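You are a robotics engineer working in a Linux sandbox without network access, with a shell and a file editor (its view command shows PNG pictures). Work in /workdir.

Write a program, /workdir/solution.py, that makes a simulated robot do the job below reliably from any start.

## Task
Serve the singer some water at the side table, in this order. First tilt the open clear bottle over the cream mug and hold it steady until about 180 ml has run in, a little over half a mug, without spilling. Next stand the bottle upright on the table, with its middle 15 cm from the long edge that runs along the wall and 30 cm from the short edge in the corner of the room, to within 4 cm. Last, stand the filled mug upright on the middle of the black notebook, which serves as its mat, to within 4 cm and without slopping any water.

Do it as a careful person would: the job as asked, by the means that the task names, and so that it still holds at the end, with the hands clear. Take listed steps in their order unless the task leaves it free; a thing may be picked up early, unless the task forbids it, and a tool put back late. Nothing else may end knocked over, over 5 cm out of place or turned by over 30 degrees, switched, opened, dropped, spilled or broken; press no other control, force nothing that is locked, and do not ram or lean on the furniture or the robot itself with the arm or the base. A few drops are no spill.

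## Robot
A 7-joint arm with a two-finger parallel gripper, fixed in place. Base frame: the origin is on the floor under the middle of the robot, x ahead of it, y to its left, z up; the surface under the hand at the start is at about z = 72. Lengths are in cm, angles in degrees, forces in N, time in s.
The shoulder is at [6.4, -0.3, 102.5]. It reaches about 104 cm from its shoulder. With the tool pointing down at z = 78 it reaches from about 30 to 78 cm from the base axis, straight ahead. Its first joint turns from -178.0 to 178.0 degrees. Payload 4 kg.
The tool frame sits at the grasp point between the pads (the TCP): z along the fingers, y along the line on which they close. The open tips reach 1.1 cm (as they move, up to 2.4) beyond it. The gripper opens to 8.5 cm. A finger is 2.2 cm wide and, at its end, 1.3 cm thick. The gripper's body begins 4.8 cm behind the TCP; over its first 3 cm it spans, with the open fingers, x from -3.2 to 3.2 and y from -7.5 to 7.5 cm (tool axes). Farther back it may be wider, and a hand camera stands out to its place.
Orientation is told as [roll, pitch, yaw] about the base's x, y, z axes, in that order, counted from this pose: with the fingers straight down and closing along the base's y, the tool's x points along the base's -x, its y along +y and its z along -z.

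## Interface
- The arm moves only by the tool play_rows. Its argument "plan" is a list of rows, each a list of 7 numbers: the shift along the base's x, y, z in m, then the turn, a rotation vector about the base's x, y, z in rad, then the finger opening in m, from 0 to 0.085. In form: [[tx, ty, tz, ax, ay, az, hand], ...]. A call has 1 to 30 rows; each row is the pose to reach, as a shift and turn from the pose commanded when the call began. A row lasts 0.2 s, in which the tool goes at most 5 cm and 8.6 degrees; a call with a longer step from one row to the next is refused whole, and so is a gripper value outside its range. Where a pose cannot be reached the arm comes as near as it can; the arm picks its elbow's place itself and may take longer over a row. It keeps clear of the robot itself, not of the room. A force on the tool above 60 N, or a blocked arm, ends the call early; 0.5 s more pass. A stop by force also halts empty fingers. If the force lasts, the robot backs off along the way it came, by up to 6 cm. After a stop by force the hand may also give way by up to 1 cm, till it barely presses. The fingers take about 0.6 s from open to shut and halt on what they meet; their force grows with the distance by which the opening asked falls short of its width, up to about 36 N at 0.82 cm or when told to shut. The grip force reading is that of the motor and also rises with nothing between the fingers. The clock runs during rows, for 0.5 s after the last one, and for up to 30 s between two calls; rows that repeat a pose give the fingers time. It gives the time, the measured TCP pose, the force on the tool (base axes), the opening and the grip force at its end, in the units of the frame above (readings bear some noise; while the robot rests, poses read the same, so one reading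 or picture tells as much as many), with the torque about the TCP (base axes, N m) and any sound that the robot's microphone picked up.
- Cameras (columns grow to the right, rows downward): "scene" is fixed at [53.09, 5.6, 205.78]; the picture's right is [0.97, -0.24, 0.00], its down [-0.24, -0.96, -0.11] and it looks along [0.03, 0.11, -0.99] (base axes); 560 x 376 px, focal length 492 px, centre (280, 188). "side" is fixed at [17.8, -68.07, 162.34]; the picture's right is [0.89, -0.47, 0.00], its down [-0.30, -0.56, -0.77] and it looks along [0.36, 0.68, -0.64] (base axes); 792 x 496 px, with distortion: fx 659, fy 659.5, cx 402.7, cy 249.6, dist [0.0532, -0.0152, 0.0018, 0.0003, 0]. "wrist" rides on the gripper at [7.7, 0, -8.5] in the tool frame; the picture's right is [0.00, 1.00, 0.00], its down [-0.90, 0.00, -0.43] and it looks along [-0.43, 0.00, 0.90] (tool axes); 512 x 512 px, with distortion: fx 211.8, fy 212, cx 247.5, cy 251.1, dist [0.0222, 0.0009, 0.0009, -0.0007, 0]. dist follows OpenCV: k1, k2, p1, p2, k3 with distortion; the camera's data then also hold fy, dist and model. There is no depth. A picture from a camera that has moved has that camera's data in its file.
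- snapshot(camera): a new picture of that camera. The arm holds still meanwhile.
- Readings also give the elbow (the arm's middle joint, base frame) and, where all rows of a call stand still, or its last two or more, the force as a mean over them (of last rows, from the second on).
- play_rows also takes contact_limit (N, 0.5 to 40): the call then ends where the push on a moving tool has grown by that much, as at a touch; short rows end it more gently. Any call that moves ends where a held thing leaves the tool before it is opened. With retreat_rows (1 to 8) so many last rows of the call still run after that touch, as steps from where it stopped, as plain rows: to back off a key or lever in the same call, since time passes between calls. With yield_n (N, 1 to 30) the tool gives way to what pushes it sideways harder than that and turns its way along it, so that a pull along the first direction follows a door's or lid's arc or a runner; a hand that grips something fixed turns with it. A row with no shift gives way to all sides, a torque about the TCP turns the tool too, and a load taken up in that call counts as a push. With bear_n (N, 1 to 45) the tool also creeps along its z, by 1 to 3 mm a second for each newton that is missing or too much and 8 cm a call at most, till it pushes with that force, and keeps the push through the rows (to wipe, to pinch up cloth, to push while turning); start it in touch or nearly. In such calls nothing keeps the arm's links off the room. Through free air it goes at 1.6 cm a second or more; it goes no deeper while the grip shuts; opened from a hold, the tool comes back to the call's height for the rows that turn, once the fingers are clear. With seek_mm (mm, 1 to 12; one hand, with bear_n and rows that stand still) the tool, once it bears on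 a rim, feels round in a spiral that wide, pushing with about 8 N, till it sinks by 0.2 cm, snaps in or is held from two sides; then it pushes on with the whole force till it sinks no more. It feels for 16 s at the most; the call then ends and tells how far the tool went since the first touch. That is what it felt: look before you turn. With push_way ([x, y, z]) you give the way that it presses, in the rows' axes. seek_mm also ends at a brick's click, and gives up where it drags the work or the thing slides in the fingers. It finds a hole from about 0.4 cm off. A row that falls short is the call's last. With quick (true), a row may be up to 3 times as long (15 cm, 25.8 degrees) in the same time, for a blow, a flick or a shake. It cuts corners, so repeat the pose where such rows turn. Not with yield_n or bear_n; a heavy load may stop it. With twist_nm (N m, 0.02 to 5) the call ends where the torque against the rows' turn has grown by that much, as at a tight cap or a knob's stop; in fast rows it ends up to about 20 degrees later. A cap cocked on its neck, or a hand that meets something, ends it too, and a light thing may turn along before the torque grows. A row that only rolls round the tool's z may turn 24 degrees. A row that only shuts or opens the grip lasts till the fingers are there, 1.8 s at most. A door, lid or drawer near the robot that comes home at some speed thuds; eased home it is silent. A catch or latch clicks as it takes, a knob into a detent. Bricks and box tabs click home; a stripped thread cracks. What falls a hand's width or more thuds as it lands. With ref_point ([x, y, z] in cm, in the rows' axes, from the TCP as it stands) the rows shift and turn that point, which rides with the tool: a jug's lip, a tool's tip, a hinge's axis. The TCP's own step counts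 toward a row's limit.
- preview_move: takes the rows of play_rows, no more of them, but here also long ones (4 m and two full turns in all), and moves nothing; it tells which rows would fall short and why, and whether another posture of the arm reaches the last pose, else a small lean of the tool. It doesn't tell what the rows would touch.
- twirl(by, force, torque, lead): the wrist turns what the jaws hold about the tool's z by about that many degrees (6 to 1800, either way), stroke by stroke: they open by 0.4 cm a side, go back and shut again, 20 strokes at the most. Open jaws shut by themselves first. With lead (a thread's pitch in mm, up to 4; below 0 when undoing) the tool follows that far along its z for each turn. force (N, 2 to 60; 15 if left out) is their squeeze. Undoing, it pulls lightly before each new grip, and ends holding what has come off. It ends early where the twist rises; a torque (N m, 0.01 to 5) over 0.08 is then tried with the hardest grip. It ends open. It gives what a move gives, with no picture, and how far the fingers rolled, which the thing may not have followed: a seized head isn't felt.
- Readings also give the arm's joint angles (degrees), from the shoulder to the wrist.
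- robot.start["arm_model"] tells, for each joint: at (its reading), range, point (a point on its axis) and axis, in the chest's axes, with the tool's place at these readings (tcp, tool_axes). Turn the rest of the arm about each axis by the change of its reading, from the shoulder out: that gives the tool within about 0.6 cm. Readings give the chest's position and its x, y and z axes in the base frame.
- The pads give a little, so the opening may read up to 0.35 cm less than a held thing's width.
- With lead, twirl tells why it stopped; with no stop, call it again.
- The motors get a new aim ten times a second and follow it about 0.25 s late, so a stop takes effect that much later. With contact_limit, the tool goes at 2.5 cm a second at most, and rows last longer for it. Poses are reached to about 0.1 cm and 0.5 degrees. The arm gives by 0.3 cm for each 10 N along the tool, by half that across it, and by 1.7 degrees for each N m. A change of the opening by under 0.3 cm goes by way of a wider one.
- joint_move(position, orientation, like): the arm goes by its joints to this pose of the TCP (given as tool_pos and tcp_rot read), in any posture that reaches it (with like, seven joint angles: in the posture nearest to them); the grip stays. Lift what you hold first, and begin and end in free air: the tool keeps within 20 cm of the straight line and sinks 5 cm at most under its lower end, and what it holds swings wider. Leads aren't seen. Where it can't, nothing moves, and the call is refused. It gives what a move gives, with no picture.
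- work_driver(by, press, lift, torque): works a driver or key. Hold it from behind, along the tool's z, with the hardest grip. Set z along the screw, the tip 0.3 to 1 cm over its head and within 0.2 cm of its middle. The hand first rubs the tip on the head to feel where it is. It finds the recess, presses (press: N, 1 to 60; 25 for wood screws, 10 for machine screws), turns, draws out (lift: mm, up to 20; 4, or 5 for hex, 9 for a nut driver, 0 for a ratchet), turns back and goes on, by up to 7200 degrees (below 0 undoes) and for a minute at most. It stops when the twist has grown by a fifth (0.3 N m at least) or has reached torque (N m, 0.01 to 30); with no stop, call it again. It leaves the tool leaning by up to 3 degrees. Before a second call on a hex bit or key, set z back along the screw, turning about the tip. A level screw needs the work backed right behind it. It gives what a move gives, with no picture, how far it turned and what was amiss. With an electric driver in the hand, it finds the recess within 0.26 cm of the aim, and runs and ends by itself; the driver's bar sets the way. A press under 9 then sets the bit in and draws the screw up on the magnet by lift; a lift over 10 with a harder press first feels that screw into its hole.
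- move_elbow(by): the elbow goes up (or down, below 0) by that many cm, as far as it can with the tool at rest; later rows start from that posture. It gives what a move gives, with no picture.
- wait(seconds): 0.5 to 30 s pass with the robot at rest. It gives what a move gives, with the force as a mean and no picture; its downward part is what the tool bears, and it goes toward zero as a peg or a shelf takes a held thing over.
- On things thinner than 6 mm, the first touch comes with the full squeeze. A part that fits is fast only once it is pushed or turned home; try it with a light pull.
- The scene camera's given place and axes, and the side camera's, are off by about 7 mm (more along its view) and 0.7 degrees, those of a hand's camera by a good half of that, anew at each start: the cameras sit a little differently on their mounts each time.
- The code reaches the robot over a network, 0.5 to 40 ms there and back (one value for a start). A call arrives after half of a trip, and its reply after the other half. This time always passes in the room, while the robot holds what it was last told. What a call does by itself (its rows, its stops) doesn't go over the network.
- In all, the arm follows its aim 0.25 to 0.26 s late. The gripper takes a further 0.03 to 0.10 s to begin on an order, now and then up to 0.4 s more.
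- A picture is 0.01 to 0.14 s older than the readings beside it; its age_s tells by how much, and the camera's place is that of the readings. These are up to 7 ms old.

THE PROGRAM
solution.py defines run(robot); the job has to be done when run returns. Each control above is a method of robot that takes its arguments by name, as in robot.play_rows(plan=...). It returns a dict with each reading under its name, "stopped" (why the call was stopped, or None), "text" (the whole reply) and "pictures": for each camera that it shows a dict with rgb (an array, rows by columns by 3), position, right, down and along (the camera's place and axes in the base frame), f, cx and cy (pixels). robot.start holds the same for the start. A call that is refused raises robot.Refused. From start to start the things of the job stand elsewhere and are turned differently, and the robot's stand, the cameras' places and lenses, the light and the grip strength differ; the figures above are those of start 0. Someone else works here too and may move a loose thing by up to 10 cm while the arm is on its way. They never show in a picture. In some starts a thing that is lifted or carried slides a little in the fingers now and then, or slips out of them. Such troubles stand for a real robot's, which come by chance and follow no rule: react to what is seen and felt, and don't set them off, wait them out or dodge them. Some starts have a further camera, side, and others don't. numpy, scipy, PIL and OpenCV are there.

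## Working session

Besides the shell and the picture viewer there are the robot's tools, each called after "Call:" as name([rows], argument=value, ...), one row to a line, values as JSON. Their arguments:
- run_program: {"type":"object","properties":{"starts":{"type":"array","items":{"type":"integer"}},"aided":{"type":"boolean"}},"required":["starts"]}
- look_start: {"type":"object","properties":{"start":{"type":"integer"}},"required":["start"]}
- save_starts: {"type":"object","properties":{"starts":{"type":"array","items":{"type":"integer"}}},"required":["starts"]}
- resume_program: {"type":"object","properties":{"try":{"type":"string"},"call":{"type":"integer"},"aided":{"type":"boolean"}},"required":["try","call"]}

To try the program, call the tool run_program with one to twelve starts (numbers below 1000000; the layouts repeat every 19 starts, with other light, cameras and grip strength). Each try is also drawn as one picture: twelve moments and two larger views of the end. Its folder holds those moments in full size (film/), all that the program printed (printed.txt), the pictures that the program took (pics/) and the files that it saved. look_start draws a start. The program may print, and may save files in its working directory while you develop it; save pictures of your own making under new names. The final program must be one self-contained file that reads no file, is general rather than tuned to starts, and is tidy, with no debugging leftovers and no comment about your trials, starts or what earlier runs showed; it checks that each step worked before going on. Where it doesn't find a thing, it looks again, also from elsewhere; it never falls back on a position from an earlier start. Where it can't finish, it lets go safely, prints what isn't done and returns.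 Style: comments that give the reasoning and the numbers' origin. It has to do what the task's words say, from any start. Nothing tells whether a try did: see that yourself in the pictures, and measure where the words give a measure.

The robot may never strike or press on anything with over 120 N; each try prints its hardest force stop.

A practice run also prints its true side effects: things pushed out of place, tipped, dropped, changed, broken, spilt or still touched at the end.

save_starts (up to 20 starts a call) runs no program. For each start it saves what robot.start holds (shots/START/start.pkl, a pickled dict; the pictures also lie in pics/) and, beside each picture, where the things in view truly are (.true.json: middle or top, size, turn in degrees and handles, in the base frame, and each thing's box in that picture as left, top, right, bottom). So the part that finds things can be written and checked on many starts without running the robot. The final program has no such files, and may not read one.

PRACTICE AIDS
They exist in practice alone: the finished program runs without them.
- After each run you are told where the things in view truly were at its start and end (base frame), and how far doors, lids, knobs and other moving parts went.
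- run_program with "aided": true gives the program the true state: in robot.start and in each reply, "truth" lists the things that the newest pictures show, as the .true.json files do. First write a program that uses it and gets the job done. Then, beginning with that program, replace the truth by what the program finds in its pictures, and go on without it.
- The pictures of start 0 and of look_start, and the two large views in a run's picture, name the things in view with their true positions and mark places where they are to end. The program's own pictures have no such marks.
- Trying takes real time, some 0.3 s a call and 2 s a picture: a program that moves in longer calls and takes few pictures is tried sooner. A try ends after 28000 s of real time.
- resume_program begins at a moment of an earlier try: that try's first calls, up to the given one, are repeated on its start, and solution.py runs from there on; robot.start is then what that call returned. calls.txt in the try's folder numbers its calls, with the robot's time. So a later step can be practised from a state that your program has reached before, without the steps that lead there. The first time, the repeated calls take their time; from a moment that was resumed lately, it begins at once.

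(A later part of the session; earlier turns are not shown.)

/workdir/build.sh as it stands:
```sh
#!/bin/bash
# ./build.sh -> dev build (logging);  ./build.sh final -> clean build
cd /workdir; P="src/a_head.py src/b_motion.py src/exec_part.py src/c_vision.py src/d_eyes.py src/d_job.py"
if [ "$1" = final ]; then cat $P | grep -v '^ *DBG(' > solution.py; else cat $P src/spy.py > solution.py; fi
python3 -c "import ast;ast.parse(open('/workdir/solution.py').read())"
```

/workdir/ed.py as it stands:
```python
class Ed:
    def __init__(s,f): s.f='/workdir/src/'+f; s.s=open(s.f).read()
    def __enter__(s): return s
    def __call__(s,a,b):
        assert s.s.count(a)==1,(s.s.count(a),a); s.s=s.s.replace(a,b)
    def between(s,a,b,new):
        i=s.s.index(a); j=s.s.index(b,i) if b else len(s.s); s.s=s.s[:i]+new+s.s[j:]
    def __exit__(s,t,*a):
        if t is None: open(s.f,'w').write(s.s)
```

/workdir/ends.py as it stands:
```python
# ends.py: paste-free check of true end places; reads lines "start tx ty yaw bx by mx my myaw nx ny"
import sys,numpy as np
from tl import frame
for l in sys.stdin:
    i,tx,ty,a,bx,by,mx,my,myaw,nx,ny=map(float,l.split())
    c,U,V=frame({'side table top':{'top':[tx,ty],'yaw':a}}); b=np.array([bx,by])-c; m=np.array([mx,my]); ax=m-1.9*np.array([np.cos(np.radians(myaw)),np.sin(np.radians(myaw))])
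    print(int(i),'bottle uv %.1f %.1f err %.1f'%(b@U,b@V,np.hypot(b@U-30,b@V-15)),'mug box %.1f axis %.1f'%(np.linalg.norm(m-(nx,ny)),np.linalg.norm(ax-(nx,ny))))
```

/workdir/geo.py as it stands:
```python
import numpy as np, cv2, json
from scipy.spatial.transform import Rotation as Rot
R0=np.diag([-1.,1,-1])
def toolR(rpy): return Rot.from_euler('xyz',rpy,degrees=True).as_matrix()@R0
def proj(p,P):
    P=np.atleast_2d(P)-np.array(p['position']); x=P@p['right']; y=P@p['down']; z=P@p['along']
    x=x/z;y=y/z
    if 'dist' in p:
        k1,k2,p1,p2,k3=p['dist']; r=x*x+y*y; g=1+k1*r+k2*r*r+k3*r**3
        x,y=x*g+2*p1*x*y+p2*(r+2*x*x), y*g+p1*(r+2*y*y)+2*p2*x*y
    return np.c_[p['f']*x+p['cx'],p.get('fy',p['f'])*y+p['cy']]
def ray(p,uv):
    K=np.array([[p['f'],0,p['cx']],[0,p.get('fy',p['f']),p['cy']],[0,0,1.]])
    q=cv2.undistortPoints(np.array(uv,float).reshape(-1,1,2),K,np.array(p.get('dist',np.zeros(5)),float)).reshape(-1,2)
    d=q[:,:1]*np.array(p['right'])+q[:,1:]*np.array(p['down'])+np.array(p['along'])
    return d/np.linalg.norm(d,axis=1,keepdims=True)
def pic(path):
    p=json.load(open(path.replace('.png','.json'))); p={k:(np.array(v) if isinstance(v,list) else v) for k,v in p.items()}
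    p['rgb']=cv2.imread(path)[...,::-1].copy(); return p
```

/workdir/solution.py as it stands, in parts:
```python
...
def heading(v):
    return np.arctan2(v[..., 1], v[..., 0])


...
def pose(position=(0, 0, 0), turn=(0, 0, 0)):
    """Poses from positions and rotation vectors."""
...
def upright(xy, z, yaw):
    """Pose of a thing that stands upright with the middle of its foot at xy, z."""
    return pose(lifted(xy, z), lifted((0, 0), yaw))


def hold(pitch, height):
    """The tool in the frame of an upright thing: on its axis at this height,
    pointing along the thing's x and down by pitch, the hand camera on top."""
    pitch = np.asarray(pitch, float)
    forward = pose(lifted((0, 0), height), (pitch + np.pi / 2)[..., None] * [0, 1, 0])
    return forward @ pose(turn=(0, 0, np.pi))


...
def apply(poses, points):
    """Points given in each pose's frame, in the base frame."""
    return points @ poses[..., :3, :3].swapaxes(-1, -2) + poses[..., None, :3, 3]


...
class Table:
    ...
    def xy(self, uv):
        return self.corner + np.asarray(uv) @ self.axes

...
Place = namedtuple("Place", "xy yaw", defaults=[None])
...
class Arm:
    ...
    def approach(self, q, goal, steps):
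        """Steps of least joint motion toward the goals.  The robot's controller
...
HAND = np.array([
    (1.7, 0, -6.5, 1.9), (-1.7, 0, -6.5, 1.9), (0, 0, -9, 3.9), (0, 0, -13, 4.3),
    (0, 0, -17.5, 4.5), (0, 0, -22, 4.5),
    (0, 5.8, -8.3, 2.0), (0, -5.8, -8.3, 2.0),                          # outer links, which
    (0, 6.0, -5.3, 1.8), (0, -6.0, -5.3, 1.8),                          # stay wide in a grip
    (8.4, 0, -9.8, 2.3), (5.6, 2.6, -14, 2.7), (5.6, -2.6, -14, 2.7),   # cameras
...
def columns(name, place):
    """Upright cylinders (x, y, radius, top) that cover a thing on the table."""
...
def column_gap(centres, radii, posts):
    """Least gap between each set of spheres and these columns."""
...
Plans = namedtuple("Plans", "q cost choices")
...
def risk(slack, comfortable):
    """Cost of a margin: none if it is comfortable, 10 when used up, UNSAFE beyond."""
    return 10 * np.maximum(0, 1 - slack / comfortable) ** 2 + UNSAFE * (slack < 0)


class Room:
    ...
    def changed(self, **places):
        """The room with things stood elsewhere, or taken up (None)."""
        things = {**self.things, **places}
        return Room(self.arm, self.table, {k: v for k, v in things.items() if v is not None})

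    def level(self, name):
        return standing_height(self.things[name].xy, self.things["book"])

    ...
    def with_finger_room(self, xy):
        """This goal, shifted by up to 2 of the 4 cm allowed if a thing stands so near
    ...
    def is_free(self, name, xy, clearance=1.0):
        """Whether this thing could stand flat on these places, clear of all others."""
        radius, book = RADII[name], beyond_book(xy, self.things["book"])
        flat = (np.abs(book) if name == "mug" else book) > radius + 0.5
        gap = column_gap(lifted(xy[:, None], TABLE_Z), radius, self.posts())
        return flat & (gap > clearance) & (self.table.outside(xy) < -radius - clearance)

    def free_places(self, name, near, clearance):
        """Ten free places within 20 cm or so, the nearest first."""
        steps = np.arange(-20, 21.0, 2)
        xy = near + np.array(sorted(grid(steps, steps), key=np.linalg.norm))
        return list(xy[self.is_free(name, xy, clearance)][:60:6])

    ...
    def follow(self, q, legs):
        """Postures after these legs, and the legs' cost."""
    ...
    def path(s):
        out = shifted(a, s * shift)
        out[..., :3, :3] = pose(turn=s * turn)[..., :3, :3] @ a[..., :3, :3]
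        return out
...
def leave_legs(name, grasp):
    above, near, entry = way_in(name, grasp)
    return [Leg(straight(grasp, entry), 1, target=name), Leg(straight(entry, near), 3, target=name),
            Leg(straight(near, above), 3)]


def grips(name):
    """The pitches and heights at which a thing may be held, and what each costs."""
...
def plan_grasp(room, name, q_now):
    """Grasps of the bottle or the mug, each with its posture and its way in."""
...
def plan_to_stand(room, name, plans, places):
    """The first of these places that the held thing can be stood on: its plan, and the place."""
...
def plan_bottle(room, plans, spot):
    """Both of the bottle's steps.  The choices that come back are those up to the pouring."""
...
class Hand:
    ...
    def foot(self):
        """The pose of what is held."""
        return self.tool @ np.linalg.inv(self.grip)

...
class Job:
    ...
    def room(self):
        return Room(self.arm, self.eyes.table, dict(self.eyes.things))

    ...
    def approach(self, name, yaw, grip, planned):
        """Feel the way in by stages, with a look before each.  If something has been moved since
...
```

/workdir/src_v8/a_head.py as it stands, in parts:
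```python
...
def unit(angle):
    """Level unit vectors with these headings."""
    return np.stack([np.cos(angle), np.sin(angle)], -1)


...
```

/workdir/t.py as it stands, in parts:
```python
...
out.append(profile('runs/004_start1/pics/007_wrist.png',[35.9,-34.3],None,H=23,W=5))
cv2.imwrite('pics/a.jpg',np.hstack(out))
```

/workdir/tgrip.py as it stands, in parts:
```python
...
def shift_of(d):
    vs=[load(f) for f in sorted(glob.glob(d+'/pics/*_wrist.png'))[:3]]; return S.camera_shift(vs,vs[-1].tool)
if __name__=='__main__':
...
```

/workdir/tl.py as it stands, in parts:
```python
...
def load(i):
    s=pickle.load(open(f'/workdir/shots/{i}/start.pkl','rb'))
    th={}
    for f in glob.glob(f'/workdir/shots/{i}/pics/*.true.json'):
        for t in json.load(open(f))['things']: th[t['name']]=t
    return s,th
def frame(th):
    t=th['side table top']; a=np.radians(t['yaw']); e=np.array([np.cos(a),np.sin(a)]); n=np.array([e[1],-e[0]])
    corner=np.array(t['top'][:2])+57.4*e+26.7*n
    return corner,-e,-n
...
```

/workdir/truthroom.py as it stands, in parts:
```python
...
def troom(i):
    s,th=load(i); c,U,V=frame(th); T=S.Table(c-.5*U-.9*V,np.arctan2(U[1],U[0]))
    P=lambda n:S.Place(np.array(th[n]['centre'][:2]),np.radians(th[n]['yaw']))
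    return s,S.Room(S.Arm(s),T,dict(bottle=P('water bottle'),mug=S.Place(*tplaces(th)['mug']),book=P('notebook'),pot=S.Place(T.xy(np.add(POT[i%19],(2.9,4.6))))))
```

```bash
cd /workdir; python3 ends.py <<'E'
19006 62.6 23.7 135 52.0 51.3 62.5 9.2 -119 63.5 10.6
95007 66.1 20.2 135 54.1 48.4 70.9 -2.8 -96 71.2 -1.1
171008 62.6 16.6 135 51.6 44.6 75.7 -8.9 -18 74.3 -8.3
247009 62.6 16.6 135 51.1 44.5 67.8 -9.7 -88 67.6 -8.1
323010 51.0 -22.5 90 62.9 5.8 40.7 -38.5 -104 41.5 -37.2
399011 51.0 -32.5 90 63.5 -5.2 37.0 -51.0 -49 36.2 -50.0
475012 51.0 -22.5 90 63.1 4.9 53.5 -64.8 -46 53.1 -63.8
551003 62.6 23.7 135 51.9 52.0 81.5 5.6 -148 83.2 6.5
627010 51.0 -22.5 90 62.5 6.0 40.0 -38.3 -125 41.5 -37.2
703014 59.0 20.2 135 48.0 48.4 72.0 -10.3 39 70.9 -11.2
779017 27.5 51.0 180 -0.3 62.9 70.6 37.5 85 70.3 36.6
855000 59.0 20.2 135 47.9 48.4 87.2 -10.8 -69 86.6 -9.3
E
export OMP_NUM_THREADS=1; (python3 twater.py runs/019_start* > w.txt & python3 tholds.py runs/019_start*; wait); cat w.txt
awk '{printf "%s:%s ", $1,substr($4,1,1)}' runs/019_start323010/calls.txt | cut -c480-1050; echo; ls runs/019_start323010/pics | grep png | sed 's/.png//' | awk '$1+0>=95 && $1+0<=175' | tr '\n' ' '
```

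```text
19006 bottle uv 30.4 14.7 err 0.5 mug box 1.7 axis 0.3
95007 bottle uv 29.0 15.2 err 1.1 mug box 1.7 axis 0.2
171008 bottle uv 29.8 14.7 err 0.4 mug box 1.5 axis 0.4
247009 bottle uv 29.5 15.1 err 0.5 mug box 1.6 axis 0.3
323010 bottle uv 29.1 14.8 err 0.9 mug box 1.5 axis 0.6
399011 bottle uv 30.1 14.2 err 0.8 mug box 1.3 axis 0.6
475012 bottle uv 30.0 14.6 err 0.4 mug box 1.1 axis 1.0
551003 bottle uv 29.8 14.3 err 0.8 mug box 1.9 axis 0.1
627010 bottle uv 28.9 15.2 err 1.1 mug box 1.9 axis 0.6
703014 bottle uv 29.7 14.5 err 0.6 mug box 1.4 axis 0.5
779017 bottle uv 29.6 14.8 err 0.4 mug box 0.9 axis 1.0
855000 bottle uv 29.6 14.6 err 0.6 mug box 1.6 axis 0.3
171008 bottle@029 n2 fwd<=0.00 down 3.0 sc>=0.60 | bottle@064 n26 fwd<=0.13 down 0.0 sc>=0.79 | mug@166 n24 fwd<=0.42 down 0.8 sc>=0.34
19006 bottle@029 n24 fwd<=0.04 down 0.0 sc>=0.78 | mug@133 n17 fwd<=0.24 down -0.0 sc>=0.32
247009 bottle@025 n32 fwd<=0.06 down 0.8 sc>=0.79 | mug@149 n21 fwd<=0.03 down 0.0 sc>=0.43
323010 bottle@030 n41 fwd<=0.32 down 0.9 sc>=0.58 | bottle@177 n11 fwd<=0.07 down 0.0 sc>=0.67 | mug@225 n31 fwd<=0.31 down 0.4 sc>=0.49
399011 bottle@026 n26 fwd<=0.17 down 0.1 sc>=0.78 | mug@134 n20 fwd<=0.07 down 0.3 sc>=0.60
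475012 bottle@031 n27 fwd<=0.36 down 0.8 sc>=0.74 | mug@146 n27 fwd<=0.01 down 0.9 sc>=0.79
551003 bottle@026 n26 fwd<=0.04 down 0.0 sc>=0.82 | mug@134 n21 fwd<=0.12 down 0.3 sc>=0.55
627010 bottle@030 n34 fwd<=0.04 down 0.0 sc>=0.67 | mug@157 n23 fwd<=0.06 down 0.2 sc>=0.55
703014 bottle@032 n29 fwd<=0.07 down 0.0 sc>=0.78 | mug@150 n19 fwd<=0.07 down -0.0 sc>=0.60
779017 bottle@027 n30 fwd<=0.05 down 1.1 sc>=0.64 | bottle@150 n17 fwd<=0.29 down 0.7 sc>=0.81 | mug@212 n13 fwd<=0.03 down 0.1 sc>=0.58
855000 bottle@031 n28 fwd<=0.09 down 0.0 sc>=0.75 | mug@145 n17 fwd<=0.04 down 0.0 sc>=0.78
95007 bottle@029 n37 fwd<=0.67 down 0.5 sc>=0.72 | mug@170 n23 fwd<=0.12 down 1.5 sc>=0.48 | mug@250 n15 fwd<=0.01 down 0.0 sc>=0.50
171008 pitch 90 [3.42 5.67 5.6  0.8 ] 196 ml
19006 pitch 90 [3.49 5.61 5.6  0.89] 185 ml
247009 pitch 89 [3.49 5.28 5.28 0.89] 171 ml
323010 pitch 72 [3.33 6.03 5.7  0.81] 183 ml
399011 pitch 72 [3.36 5.6  5.34 0.88] 190 ml
475012 pitch 72 [3.29 6.32 5.94 0.86] 185 ml
551003 pitch 72 [3.4  5.81 5.56 0.73] 178 ml
627010 pitch 72 [3.35 5.8  5.52 0.84] 178 ml
703014 pitch 72 [3.44 5.66 5.54 0.88] 190 ml
779017 pitch 72 [3.39 6.   5.78 0.88] 186 ml
855000 pitch 55 [3.47 5.07 4.98 0.68] 176 ml
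95007 pitch 90 [3.42 5.48 5.4  0.76] 177 ml
w 99:s 100:p 101:w 102:w 103:w 104:s 105:p 106:w 107:p 108:w 109:p 110:s 111:s 112:s 113:s 114:s 115:s 116:s 117:s 118:s 119:s 120:s 121:s 122:s 123:s 124:s 125:s 126:s 127:s 128:s 129:p 130:p 131:p 132:p 133:p 134:p 135:p 136:s 137:j 138:j 139:j 140:j 141:j 142:s 143:j 144:j 145:s 146:j 147:j 148:j 149:j 150:s 151:s 152:s 153:p 154:s 155:p 156:s 157:p 158:p 159:s 160:p 161:w 162:s 163:s 164:s 165:s 166:p 167:s 168:s 169:s 170:s 171:p 172:s 173:s 174:s 175:s 176:p 177:s 178:s 179:s 180:s 181:p 182:s 183:s 184:s 185:s 186:p 187:p 188:p 189:p 190:p 191:p 192:s 193:s 

096_wrist 100_wrist 103_wrist 107_wrist 110_wrist 117_wrist 124_scene 125_wrist 126_side 127_wrist 128_wrist 129_scene 130_wrist 131_side 132_wrist 133_wrist 134_scene 135_wrist 136_side 137_wrist 138_wrist 139_scene 140_wrist 141_side 142_wrist 151_wrist 158_wrist 161_wrist 167_scene 168_wrist 169_side 171_wrist 173_wrist 
```

View /workdir/runs/019_start323010/film.png

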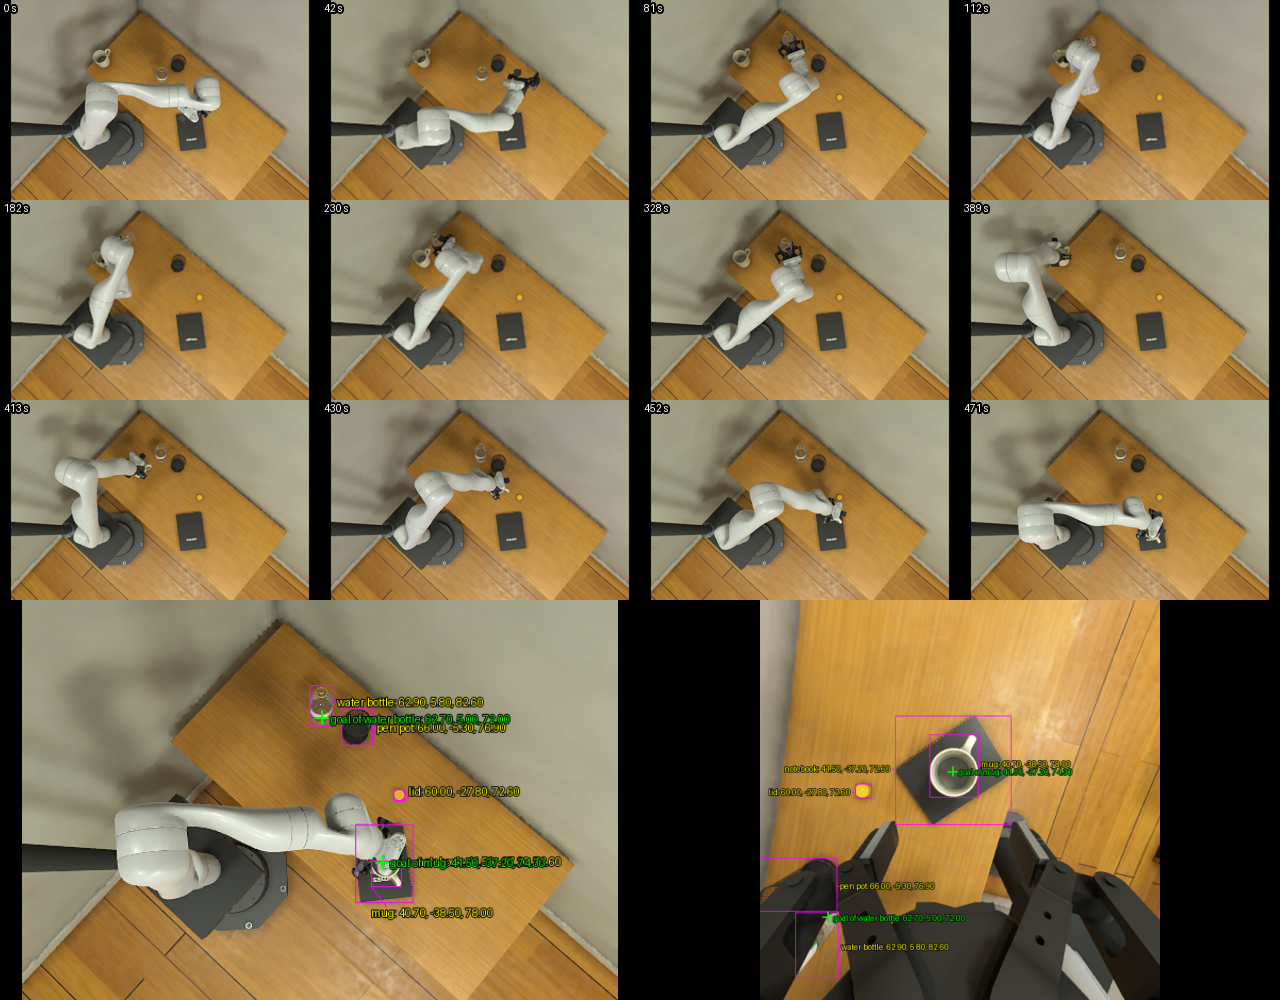

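```bash
cd /workdir && export OMP_NUM_THREADS=1; python3 - <<'E'
import cv2,numpy as np,tgrip as G,solution as S
from tl import frame
d='runs/019_start323010/pics/'
R=[]
for n in ('141_side','030_wrist','127_wrist','142_wrist','151_wrist','158_wrist','161_wrist','169_side'):
    im=cv2.imread(d+n+'.png'); h=400; im=cv2.resize(im,(im.shape[1]*h//im.shape[0],h)); cv2.putText(im,n,(3,15),0,.6,(0,255,0),1); R.append(im)
cv2.imwrite('pics/a.jpg',np.vstack([np.hstack(R[:4]),np.hstack(R[4:])]))
c,U,V=frame({'side table top':{'top':[51,-22.5],'yaw':90}})
for n in ('030','096','127','142','177'):
    T=G.load(d+n+'_wrist.png').tool; b=T[:2,3]-c; print(n,'uv %.1f %.1f z %.1f pitch %.0f'%(b@U,b@V,T[2,3],np.degrees(np.arcsin(-T[2,2]))))
m=np.array([40,30.4])-1.9*S.unit(np.radians(5))-c; print('mug',m@U,m@V)
E
python3 tgrip.py runs/019_start323010 030 096 100 103 107 110 117 127 142 | cut -c1-75
```

```text
030 uv 38.0 23.4 z 82.0 pitch 18
096 uv 8.5 27.6 z 83.5 pitch 22
127 uv 8.9 26.5 z 85.2 pitch 20
142 uv 8.9 26.5 z 85.2 pitch 20
177 uv 7.3 26.4 z 84.1 pitch 18
mug 4.665595911220552 39.59276992637432
[-0.1  -0.01 -0.58]
030 8: [-1.74 -0.19 -0.26] 0.69 18: [-0.07 -0.17  0.02] 0.83
096 8: [-1.97 -0.14 -0.63] 0.62 18: [-0.36 -0.13 -0.31] 0.70
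100 8: [-1.96 -0.14 -0.63] 0.62 18: [-0.36 -0.14 -0.31] 0.69
103 8: [-1.94 -0.14 -0.64] 0.61 18: [-0.35 -0.15 -0.31] 0.70
107 8: [-1.96 -0.14 -0.64] 0.62 18: [-0.32 -0.15 -0.31] 0.70
110 8: [-1.93 -0.14 -0.64] 0.63 18: [-0.29 -0.16 -0.31] 0.70
117 8: [-1.91 -0.14 -0.63] 0.63 18: [-0.34 -0.14 -0.31] 0.71
127 8: [-2.92 -0.22 -1.49] 0.51 18: [-1.65 -0.14 -0.88] 0.58
142 8: [-2.84 -0.24 -1.5 ] 0.52 18: [-1.64 -0.13 -0.89] 0.58
```

View /workdir/pics/a.jpg

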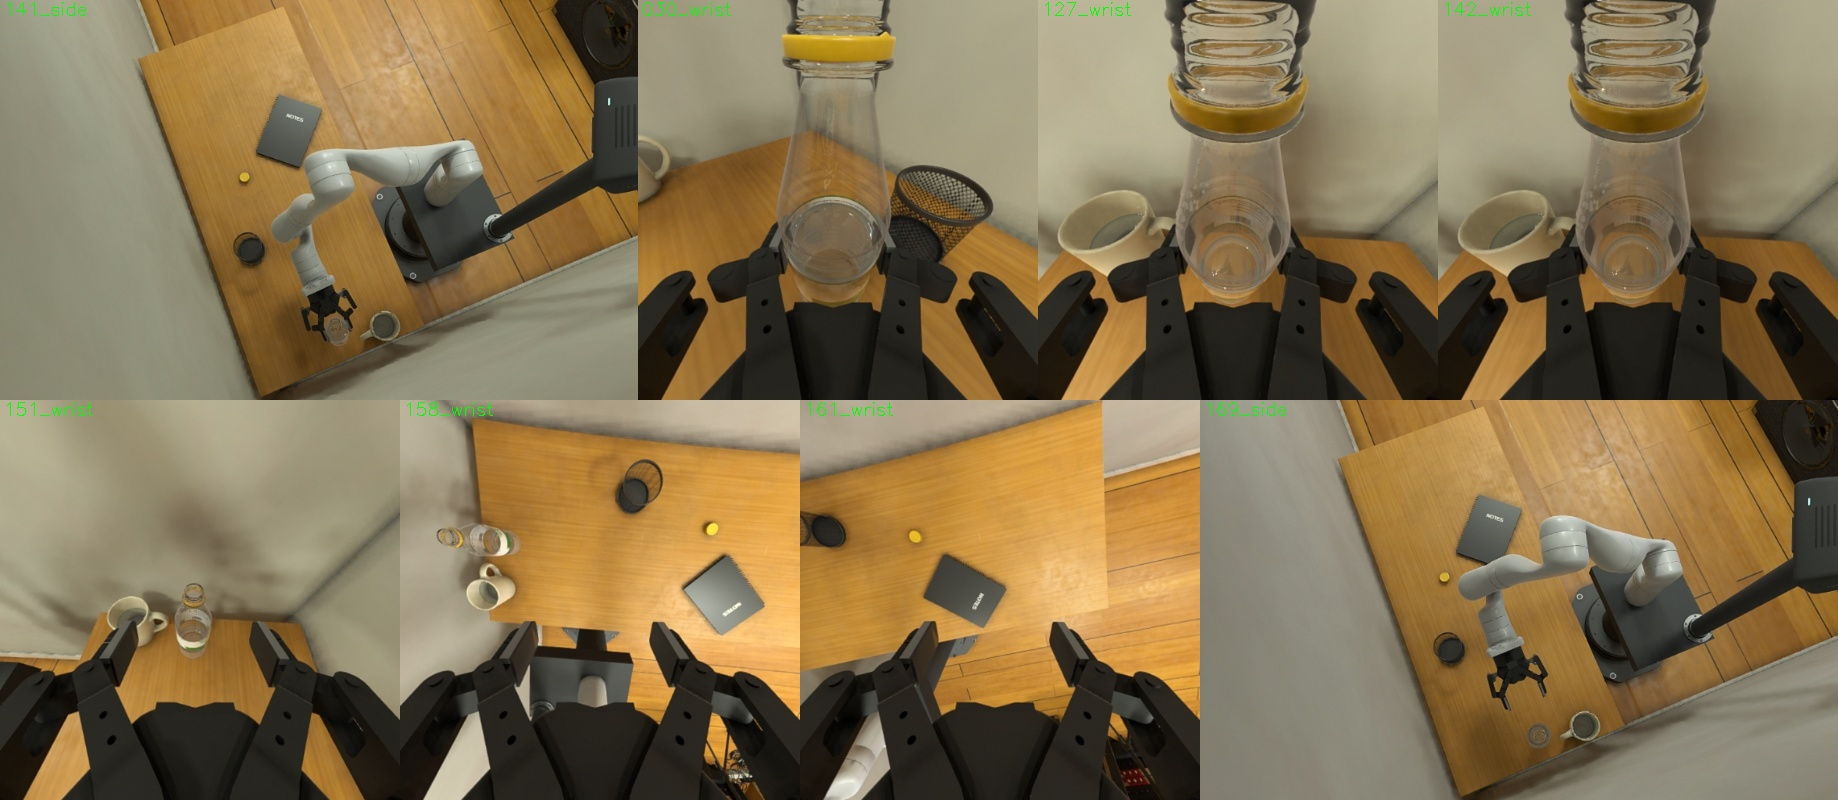

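```bash
cd /workdir && export OMP_NUM_THREADS=1; cat truthroom.py; cat > tpivot.py <<'E'
# after the pour: bottle turned between the pads by so many degrees. Can it be let go here / is a way found?
import sys,numpy as np,solution as S,time
from truthroom import troom
S.DBG=lambda *a:None
def case(i):
    r=troom(i); start,room=r if isinstance(r,tuple) else (None,r); q=np.radians(start['joint angles'])
    plans=S.plan_grasp(room,'bottle',q); held=room.changed(bottle=None)
    p=S.plan_bottle(held,plans,held.with_finger_room(held.table.xy(S.SPOT))); c={k:v[0] for k,v in p.choices.items()}; out=[]
    for deg,down in ((0,1.5),(8,.5),(12,.7),(20,1),(-12,.7),(-20,1)):
        pads=S.pose(c['grip'][:3,3]); ch=pads@S.pose(turn=(0,-np.radians(deg),0))@np.linalg.inv(pads)@S.pose((0,0,-down)); grip=np.linalg.inv(ch)@c['grip']
        qq=room.arm.approach(p.q,(c['beside']@c['grip'])[None],6); foot=c['beside']@c['grip']@np.linalg.inv(grip); xy=foot[:2,3]
        after=held.changed(bottle=S.Place(xy)); grasp=S.upright(xy[None],after.level('bottle'),S.heading(foot[:2,0]))@grip
        free=held.is_free('bottle',xy[None])[0]; cost=after.follow(qq,S.leave_legs('bottle',grasp))[1][0]
        if free and cost<20: out.append(f'{deg}:here'); continue
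        pl=S.Plans(qq,np.zeros(1),{k:np.array([v]) for k,v in dict(foot=foot,grip=grip,handle=0.).items()})
        try: S.plan_to_stand(held,'bottle',pl,held.free_places('bottle',xy,1)); out.append(f'{deg}:way')
        except S.Trouble: out.append(f'{deg}:NONE(free={int(free)},c={cost:.0f})')
    print(i,'pitch %.0f'%np.degrees(np.arcsin(-c['grip'][2,2])),*out,flush=True)
for i in sys.argv[1:]: case(int(i))
E
(timeout 550 python3 tpivot.py 10 0 1 2 3 4 5 6 7 8 & timeout 550 python3 tpivot.py 9 11 12 13 14 15 16 17 18; wait) 2>&1 | tail -24
python3 - <<'E'
import solution as S,numpy as np
for h in (10,10.7,11.5,12.7):
    print(h,[round(float(S.column_gap(S.apply(S.upright((0,0),72,0)@S.hold(np.radians(p),h),S.HAND[:,:3])[None],S.HAND[:,3],S.columns('bottle',S.Place(np.zeros(2))))[0]),2) for p in (-12,0,8,18,24,28,32,38)])
E
```

```text
from tl import *
import solution as S
POT={0:(55,10),1:(48,14),2:(36.2,8),3:(43,12),4:(66,12),5:(50,3),6:(40,8),7:(38,11),8:(42,11),9:(40,11),10:(37.8,8),11:(56,9),12:(53.5,8),13:(39,9),14:(50.1,14.9),15:(63,10),16:(60,10),17:(68,10),18:(55,10)}
def troom(i):
    s,th=load(i); c,U,V=frame(th); T=S.Table(c-.5*U-.9*V,np.arctan2(U[1],U[0]))
    P=lambda n:S.Place(np.array(th[n]['centre'][:2]),np.radians(th[n]['yaw']))
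    return s,S.Room(S.Arm(s),T,dict(bottle=P('water bottle'),mug=S.Place(*tplaces(th)['mug']),book=P('notebook'),pot=S.Place(T.xy(np.add(POT[i%19],(2.9,4.6))))))
10 pitch 18 0:here 8:here 12:here 20:NONE(free=1,c=781) -12:here -20:way
9 pitch 18 0:here 8:here 12:here 20:NONE(free=1,c=762) -12:way -20:way
11 pitch 18 0:here 8:here 12:here 20:NONE(free=1,c=777) -12:here -20:way
0 pitch 18 0:here 8:here 12:here 20:NONE(free=1,c=786) -12:here -20:way
1 pitch 18 0:here 8:here 12:here 20:NONE(free=1,c=785) -12:here -20:here
12 pitch 18 0:here 8:here 12:here 20:NONE(free=1,c=789) -12:here -20:way
2 pitch 18 0:here 8:here 12:here 20:NONE(free=1,c=1524) -12:here -20:way
13 pitch 18 0:here 8:here 12:here 20:NONE(free=1,c=769) -12:way -20:way
3 pitch 18 0:here 8:here 12:here 20:NONE(free=1,c=783) -12:here -20:way
14 pitch 18 0:here 8:here 12:here 20:NONE(free=1,c=781) -12:here -20:way
4 pitch 18 0:here 8:here 12:here 20:NONE(free=1,c=1525) -12:here -20:way
15 pitch 18 0:here 8:here 12:here 20:NONE(free=1,c=783) -12:here -20:way
5 pitch 18 0:here 8:here 12:here 20:NONE(free=1,c=782) -12:here -20:way
16 pitch 18 0:here 8:here 12:here 20:NONE(free=1,c=781) -12:here -20:here
6 pitch 18 0:here 8:here 12:here 20:NONE(free=1,c=779) -12:here -20:way
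17 pitch 18 0:here 8:here 12:here 20:NONE(free=1,c=779) -12:here -20:here
7 pitch 18 0:here 8:here 12:here 20:NONE(free=1,c=786) -12:way -20:way
18 pitch 18 0:here 8:here 12:here 20:NONE(free=1,c=783) -12:here -20:here
8 pitch 18 0:here 8:here 12:here 20:NONE(free=1,c=792) -12:here -20:way
10 [0.9, 1.4, 1.1, 0.56, 0.16, -0.07, -0.23, -0.7]
10.7 [0.9, 1.4, 1.1, 0.58, 0.33, 0.24, 0.21, -0.32]
11.5 [0.9, 1.4, 1.1, 0.8, 0.76, 0.54, 0.21, -0.32]
12.7 [0.9, 1.4, 1.36, 1.26, 0.85, 0.55, 0.29, -0.01]
```

```bash
cd /workdir && export OMP_NUM_THREADS=1; python3 - <<'E'
import solution as S,numpy as np
for name in ('bottle','mug'):
    pitch,h,extra=S.grips(name)
    for lev in (72,73.3):
        row=[]
        for p,hh in zip(pitch,h):
            g=S.upright((0,0),lev,0)@S.hold(p,hh); c=0; gm=9
            for leg in S.leave_legs(name,g[None])[:2]:
                gaps=np.array([S.column_gap(S.apply(leg.path(s),S.HAND[:,:3]),S.HAND[:,3],S.columns(name,S.Place(np.zeros(2))))[0] for s in np.linspace(0,1,leg.steps+1)])
                r=S.risk(gaps,.3); c+=(r.max()+r.mean())/2; gm=min(gm,gaps.min())
            row.append(f'{np.degrees(p):.0f}: gap {gm:.2f} cost {c:.1f}')
        print(name,lev,' | '.join(row))
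E
```

```text
bottle 72 8: gap 1.10 cost 0.0 | 18: gap 0.56 cost 0.0 | 18: gap 1.05 cost 0.0
bottle 73.3 8: gap 1.10 cost 0.0 | 18: gap 0.73 cost 0.0 | 18: gap 1.26 cost 0.0
mug 72 90: gap 1.17 cost 0.0 | 72: gap 0.56 cost 0.0 | 55: gap 0.25 cost 0.2 | 38: gap 0.44 cost 0.0 | 20: gap 0.54 cost 0.0
mug 73.3 90: gap 2.20 cost 0.0 | 72: gap 1.86 cost 0.0 | 55: gap 1.40 cost 0.0 | 38: gap 1.05 cost 0.0 | 20: gap 0.89 cost 0.0
```

```bash
cd /workdir && export OMP_NUM_THREADS=1; python3 - <<'E'
from ed import Ed
with Ed('b_motion.py') as e:
    e('''        if target:
            body = slice(len(HAND))
            gap = column_gap(centres[:, body], radii[body], columns(target, self.things[target]))
            cost += risk(gap, 0.3)
''','')
    e('''# grasped or let go, which the fingers may come near.''','''# grasped or let go, which the hand may come near, since every grip is made to fit it.''')
E
./build.sh; (timeout 280 python3 tpivot.py 10 0 1 2 3 4 5 6 7 8 & timeout 280 python3 tpivot.py 9 11 12 13 14 15 16 17 18; wait) 2>&1 | awk '{n++; if(/NONE/) print} END{print n" layouts tried"}'; (timeout 280 python3 fake.py 19 26 & timeout 280 python3 fake.py 31 38; wait) 2>&1 | grep -o -E "Done|Not done.*|Error.*" | sort | uniq -c
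./build.sh final && diff final_v8.py solution.py; cp solution.py final_v9.py; rm -rf src_v9; cp -r src src_v9; md5sum solution.py; grep -c DBG solution.py
```

```text
19 layouts tried
     10 Done
266c266
< # grasped or let go, which the fingers may come near.
---
> # grasped or let go, which the hand may come near, since every grip is made to fit it.
358,361d357
<         if target:
<             body = slice(len(HAND))
<             gap = column_gap(centres[:, body], radii[body], columns(target, self.things[target]))
<             cost += risk(gap, 0.3)
d854db48608ace4338e154731b89a9e9  solution.py
0
```

```bash
cd /workdir && export OMP_NUM_THREADS=1; ./build.sh; time (timeout 560 python3 fake.py 19 26 > f1.txt 2>&1 & timeout 560 python3 fake.py 31 38 > f2.txt 2>&1; wait); cut -c1-230 f1.txt f2.txt; ./build.sh final; md5sum solution.py
```

```text
19   MOVE mug [47. 40.];  SLIP bottle 30;  SLIP mug 56;Done: 173 ml poured, the bottle 0.0 cm and the mug 0.0 cm |  true 181 14 8 3 13 1 t227 cpu27
20   MOVE pot [48. 12.];  SLIP bottle 20;  SLIP mug 28;Done: 181 ml poured, the bottle 0.0 cm and the mug 0.0 cm |  true 184 20 16 9 4 2 1 t222 cpu33
21   MOVE mug [16. 18.];  SLIP bottle 55;B: the bottle slid |   SLIP mug 37;M: the mug slid | Done: 189 ml poured, the bottle 2.0 cm and the mug 0.0 cm |  true 191 31 26 20 27 11 17 8 3 1 t307 cpu48
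22   MOVE pot [47.  9.];  SLIP bottle 26;  SLIP mug 13;M: the mug slid | Done: 196 ml poured, the bottle 0.0 cm and the mug 0.0 cm |  true 197 17 11 7 7 1 12 2 10 2 t275 cpu66
23   MOVE mug [59. 13.];  SLIP bottle 49;P: the bottle slid |   SLIP mug 39;M: the mug slid | Done: 191 ml poured, the bottle 0.0 cm and the mug 0.0 cm |  true 188 12 8 11 7 1 60H 37H 3 1 t336 cpu69
24   MOVE pot [59. 13.];  SLIP bottle 24;  SLIP mug 25;M: the mug slid | Done: 185 ml poured, the bottle 0.0 cm and the mug 0.0 cm |  true 185 11 7 6 1 8 2 5 1 t284 cpu52
25   MOVE bottle [29. 20.];  SLIP bottle 12;  SLIP mug 1;M: the mug slid | Done: 196 ml poured, the bottle 0.0 cm and the mug 0.0 cm |  true 190 16 12 11 4 8 7 2 t250 cpu47
31   MOVE book [97. 17.];  SLIP bottle 63;  SLIP mug 5;M: the mug slid | Done: 188 ml poured, the bottle 0.0 cm and the mug 0.0 cm |  true 186 15 10 1 22 2 16 2 t287 cpu34
32   MOVE mug [14. 18.];  SLIP bottle 12;  SLIP mug 35;M: the mug slid | Done: 189 ml poured, the bottle 0.0 cm and the mug 0.0 cm |  true 193 30 24 21 15 8 3 4 1 t279 cpu45
33   MOVE pot [45. 21.];  SLIP bottle 32;  SLIP mug 35;M: the mug slid | Done: 190 ml poured, the bottle 0.0 cm and the mug 0.0 cm |  true 187 26 22 19 11 4 1 3 1 t274 cpu46
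34   MOVE bottle [80. 26.];  SLIP bottle 1;P: the bottle slid | Done: 199 ml poured, the bottle 0.0 cm and the mug 0.0 cm |  true 191 16 16 12 3 5 1 t285 cpu56
35   MOVE pot [67. 11.];  SLIP bottle 24;  SLIP mug 28;Done: 189 ml poured, the bottle 0.0 cm and the mug 0.0 cm |  true 197 12 9 6 2 6 2 1 t234 cpu48
36   MOVE mug [61. 47.];  SLIP bottle 13;P: the bottle slid |   SLIP mug 24;Done: 197 ml poured, the bottle 0.0 cm and the mug 0.0 cm |  true 190 10 5 10 4 1 5 2 1 t275 cpu54
37   MOVE mug [44. 36.];  SLIP bottle 50;  SLIP mug 40;Done: 189 ml poured, the bottle 0.0 cm and the mug 0.0 cm |  true 185 15 10 6 4 9 2 1 t226 cpu33
d854db48608ace4338e154731b89a9e9  solution.py
real	5m44.825s
user	9m19.124s
sys	0m1.198s
```

Call:
run_program(starts=[38010,57001,76002,114004,133005,152007,209009,266010,304012,361013,437015,513018], aided=false)

```text
start 38010: the program ran to its end; ended at 330 s after 209 calls; force stops 0; side effects: none; picture: runs/020_start38010/film.png
truly, at the start (base frame, cm): water bottle middle [54.1, -3.1, 82.6], turned 6.0 degrees; mug middle [40.0, 30.4, 76.7], turned 5.0 degrees; side table top top [51.0, -22.5, 72.0], turned 90.0 degrees; notebook middle [41.5, -37.2, 72.6], turned 138.0 degrees; lid middle [60.0, -27.8, 72.6], turned 90.0 degrees
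truly, at the end (base frame, cm): water bottle middle [62.4, 6.6, 82.6], turned -72.0 degrees; mug middle [40.2, -38.5, 78.0], turned -125.0 degrees; side table top top [51.0, -22.5, 72.0], turned 90.0 degrees; notebook middle [41.5, -37.2, 72.6], turned 138.0 degrees; lid middle [60.0, -27.8, 72.6], turned 90.0 degrees; pen pot middle [66.0, -5.3, 76.9], turned 90.0 degrees
Done: 183 ml poured, the bottle 1.9 cm and the mug 0.1 cm from their places

start 57001: the program ran to its end; ended at 281 s after 162 calls; force stops 0; side effects: none; picture: runs/020_start57001/film.png
truly, at the start (base frame, cm): water bottle middle [35.9, -34.3, 82.6], turned 96.0 degrees; mug middle [41.4, -19.4, 76.7], turned 26.0 degrees; side table top top [51.0, -27.5, 72.0], turned 90.0 degrees; notebook middle [52.1, -62.8, 72.6], turned -35.0 degrees; pen pot middle [61.1, -22.5, 76.9], turned 90.0 degrees
truly, at the end (base frame, cm): water bottle middle [63.3, -0.1, 82.6], turned 134.0 degrees; mug middle [53.6, -64.0, 78.0], turned -37.0 degrees; side table top top [51.0, -27.5, 72.0], turned 90.0 degrees; notebook middle [52.1, -62.8, 72.6], turned -35.0 degrees; lid middle [55.1, -45.0, 72.6], turned 90.0 degrees
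Done: 187 ml poured, the bottle 0.2 cm and the mug 0.3 cm from their places

start 76002: the program ran to its end; ended at 327 s after 185 calls; force stops 0; side effects: none; picture: runs/020_start76002/film.png
truly, at the start (base frame, cm): water bottle middle [48.2, 36.6, 82.6], turned -50.0 degrees; mug middle [28.4, 53.6, 76.7], turned 121.0 degrees; side table top top [59.0, 20.2, 72.0], turned 135.0 degrees; notebook middle [69.7, -5.9, 72.6], turned -79.0 degrees
truly, at the end (base frame, cm): water bottle middle [46.1, 48.9, 82.6], turned -109.0 degrees; mug middle [70.7, -5.6, 78.0], turned 30.0 degrees; side table top top [59.0, 20.2, 72.0], turned 135.0 degrees; notebook middle [69.7, -5.9, 72.6], turned -79.0 degrees; lid middle [68.0, 24.0, 72.6], turned 135.0 degrees
Done: 174 ml poured, the bottle 2.1 cm and the mug 0.6 cm from their places

start 114004: the program ran to its end; ended at 344 s after 242 calls; force stops 0; side effects: none; picture: runs/020_start114004/film.png
truly, at the start (base frame, cm): water bottle middle [53.7, 1.5, 82.6], turned -89.0 degrees; mug middle [43.0, 54.8, 76.7], turned 44.0 degrees; side table top top [37.8, 41.4, 72.0], turned 135.0 degrees; notebook middle [80.8, 13.3, 72.6], turned -54.0 degrees; pen pot middle [57.6, 42.8, 76.9], turned 135.0 degrees; lid middle [69.3, 22.6, 72.6], turned 135.0 degrees
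truly, at the end (base frame, cm): water bottle middle [27.3, 69.4, 82.6], turned -46.0 degrees; mug middle [82.9, 12.1, 78.0], turned -20.0 degrees; side table top top [37.8, 41.4, 72.0], turned 135.0 degrees; notebook middle [80.8, 13.3, 72.6], turned -54.0 degrees; lid middle [69.3, 22.6, 72.6], turned 135.0 degrees; pen pot middle [57.6, 42.8, 76.9], turned 135.0 degrees
Done: 181 ml poured, the bottle 0.3 cm and the mug 0.4 cm from their places

start 133005: the program ran to its end; ended at 299 s after 170 calls; force stops 0; side effects: none; picture: runs/020_start133005/film.png
truly, at the start (base frame, cm): water bottle middle [46.9, -21.4, 82.6], turned 109.0 degrees; mug middle [44.3, 9.4, 76.7], turned -130.0 degrees; side table top top [51.0, -27.5, 72.0], turned 90.0 degrees; notebook middle [48.8, -57.4, 72.6], turned 83.0 degrees
truly, at the end (base frame, cm): water bottle middle [62.9, 0.0, 82.6], turned 143.0 degrees; mug middle [48.3, -58.8, 78.0], turned -99.0 degrees; side table top top [51.0, -27.5, 72.0], turned 90.0 degrees; notebook middle [48.8, -57.4, 72.6], turned 83.0 degrees; lid middle [68.5, -45.0, 72.6], turned 90.0 degrees
Done: 177 ml poured, the bottle 0.2 cm and the mug 0.4 cm from their places

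start 152007: the program ran to its end; ended at 309 s after 180 calls; force stops 0; side effects: none; picture: runs/020_start152007/film.png
truly, at the start (base frame, cm): water bottle middle [42.6, 17.0, 82.6], turned 14.0 degrees; mug middle [22.1, 40.5, 76.7], turned -23.0 degrees; side table top top [66.1, 20.2, 72.0], turned 135.0 degrees; notebook middle [71.2, -1.1, 72.6], turned 173.0 degrees
truly, at the end (base frame, cm): water bottle middle [54.6, 48.8, 82.6], turned -58.0 degrees; mug middle [70.1, -2.7, 78.0], turned -114.0 degrees; side table top top [66.1, 20.2, 72.0], turned 135.0 degrees; notebook middle [71.2, -1.1, 72.6], turned 173.0 degrees; lid middle [76.1, 22.9, 72.6], turned 135.0 degrees
Done: 171 ml poured, the bottle 0.5 cm and the mug 0.1 cm from their places

start 209009: the program ran to its end; ended at 410 s after 282 calls; force stops 0; side effects: none; picture: runs/020_start209009/film.png
truly, at the start (base frame, cm): water bottle middle [56.5, 14.2, 82.6], turned -5.0 degrees; mug middle [39.5, 49.2, 76.7], turned -125.0 degrees; side table top top [62.6, 16.6, 72.0], turned 135.0 degrees; notebook middle [67.6, -8.1, 72.6], turned 18.0 degrees
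truly, at the end (base frame, cm): water bottle middle [51.4, 44.8, 82.6], turned -67.0 degrees; mug middle [67.6, -10.1, 78.0], turned -88.0 degrees; side table top top [62.6, 16.6, 72.0], turned 135.0 degrees; notebook middle [67.6, -8.1, 72.6], turned 18.0 degrees; lid middle [73.3, 18.7, 72.6], turned 135.0 degrees
While trying to stand the bottle on its spot: the bottle has slid in the fingers
Done: 185 ml poured, the bottle 0.6 cm and the mug 0.5 cm from their places

start 266010: the program ran to its end; ended at 332 s after 204 calls; force stops 0; side effects: none; picture: runs/020_start266010/film.png
truly, at the start (base frame, cm): water bottle middle [54.1, -3.1, 82.6], turned 6.0 degrees; mug middle [40.0, 30.3, 76.7], turned 5.0 degrees; side table top top [51.0, -22.5, 72.0], turned 90.0 degrees; notebook middle [41.5, -37.2, 72.6], turned 138.0 degrees
truly, at the end (base frame, cm): water bottle middle [62.9, 6.2, 82.6], turned -72.0 degrees; mug middle [40.2, -38.3, 78.0], turned -125.0 degrees; side table top top [51.0, -22.5, 72.0], turned 90.0 degrees; notebook middle [41.5, -37.2, 72.6], turned 138.0 degrees; lid middle [60.0, -27.8, 72.6], turned 90.0 degrees; pen pot middle [66.0, -5.3, 76.9], turned 90.0 degrees
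Done: 176 ml poured, the bottle 1.6 cm and the mug 0.3 cm from their places

start 304012: the program ran to its end; ended at 457 s after 271 calls; force stops 0; side effects: none; picture: runs/020_start304012/film.png
truly, at the start (base frame, cm): water bottle middle [37.3, -20.1, 82.6], turned -74.0 degrees; mug middle [36.1, 4.5, 76.7], turned -66.0 degrees; side table top top [51.0, -22.5, 72.0], turned 90.0 degrees; notebook middle [53.1, -63.8, 72.6], turned -154.0 degrees
truly, at the end (base frame, cm): water bottle middle [63.3, 5.0, 82.6], turned -65.0 degrees; mug middle [54.1, -64.7, 78.0], turned -43.0 degrees; side table top top [51.0, -22.5, 72.0], turned 90.0 degrees; notebook middle [53.1, -63.8, 72.6], turned -154.0 degrees; lid middle [60.0, -43.5, 72.6], turned 90.0 degrees
While trying to pour 180 ml into the mug: the bottle has met something, or slid onto the table
While trying to pour 180 ml into the mug: the bottle has slid in the fingers
Done: 187 ml poured, the bottle 0.1 cm and the mug 0.4 cm from their places

start 361013: the program ran to its end; ended at 370 s after 202 calls; force stops 0; side effects: none; picture: runs/020_start361013/film.png
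truly, at the start (base frame, cm): water bottle middle [48.7, 17.9, 82.6], turned 118.0 degrees; mug middle [25.9, 54.2, 76.7], turned 171.0 degrees; side table top top [59.0, 20.2, 72.0], turned 135.0 degrees; notebook middle [67.2, -6.0, 72.6], turned -33.0 degrees
truly, at the end (base frame, cm): water bottle middle [46.7, 48.4, 82.6], turned 90.0 degrees; mug middle [67.7, -4.3, 78.0], turned 77.0 degrees; side table top top [59.0, 20.2, 72.0], turned 135.0 degrees; notebook middle [67.2, -6.0, 72.6], turned -33.0 degrees; lid middle [68.7, 23.2, 72.6], turned 135.0 degrees
Done: 183 ml poured, the bottle 1.7 cm and the mug 0.3 cm from their places

start 437015: the program ran to its end; ended at 301 s after 168 calls; force stops 0; side effects: none; picture: runs/020_start437015/film.png
truly, at the start (base frame, cm): water bottle middle [74.3, 14.6, 82.6], turned -177.0 degrees; mug middle [52.3, 17.3, 76.7], turned -65.0 degrees; side table top top [62.6, 23.7, 72.0], turned 135.0 degrees; notebook middle [80.3, -12.6, 72.6], turned -46.0 degrees; pen pot middle [79.3, 28.2, 76.9], turned 135.0 degrees
truly, at the end (base frame, cm): water bottle middle [51.9, 51.4, 82.6], turned -135.0 degrees; mug middle [81.2, -14.2, 78.0], turned -57.0 degrees; side table top top [62.6, 23.7, 72.0], turned 135.0 degrees; notebook middle [80.3, -12.6, 72.6], turned -46.0 degrees; lid middle [90.9, 8.1, 72.6], turned 135.0 degrees; pen pot middle [79.3, 28.2, 76.9], turned 135.0 degrees
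Done: 190 ml poured, the bottle 0.2 cm and the mug 0.3 cm from their places

start 513018: the program ran to its end; ended at 304 s after 187 calls; force stops 0; side effects: none; picture: runs/020_start513018/film.png
truly, at the start (base frame, cm): water bottle middle [58.8, 24.0, 82.6], turned -38.0 degrees; mug middle [33.2, 25.8, 76.7], turned -142.0 degrees; side table top top [59.0, 27.2, 72.0], turned 135.0 degrees; notebook middle [84.5, -10.1, 72.6], turned 79.0 degrees
truly, at the end (base frame, cm): water bottle middle [48.2, 56.3, 82.6], turned -2.0 degrees; mug middle [85.4, -8.2, 78.0], turned 67.0 degrees; side table top top [59.0, 27.2, 72.0], turned 135.0 degrees; notebook middle [84.5, -10.1, 72.6], turned 79.0 degrees; lid middle [90.1, 8.9, 72.6], turned 135.0 degrees
Done: 190 ml poured, the bottle 0.6 cm and the mug 0.2 cm from their places
```

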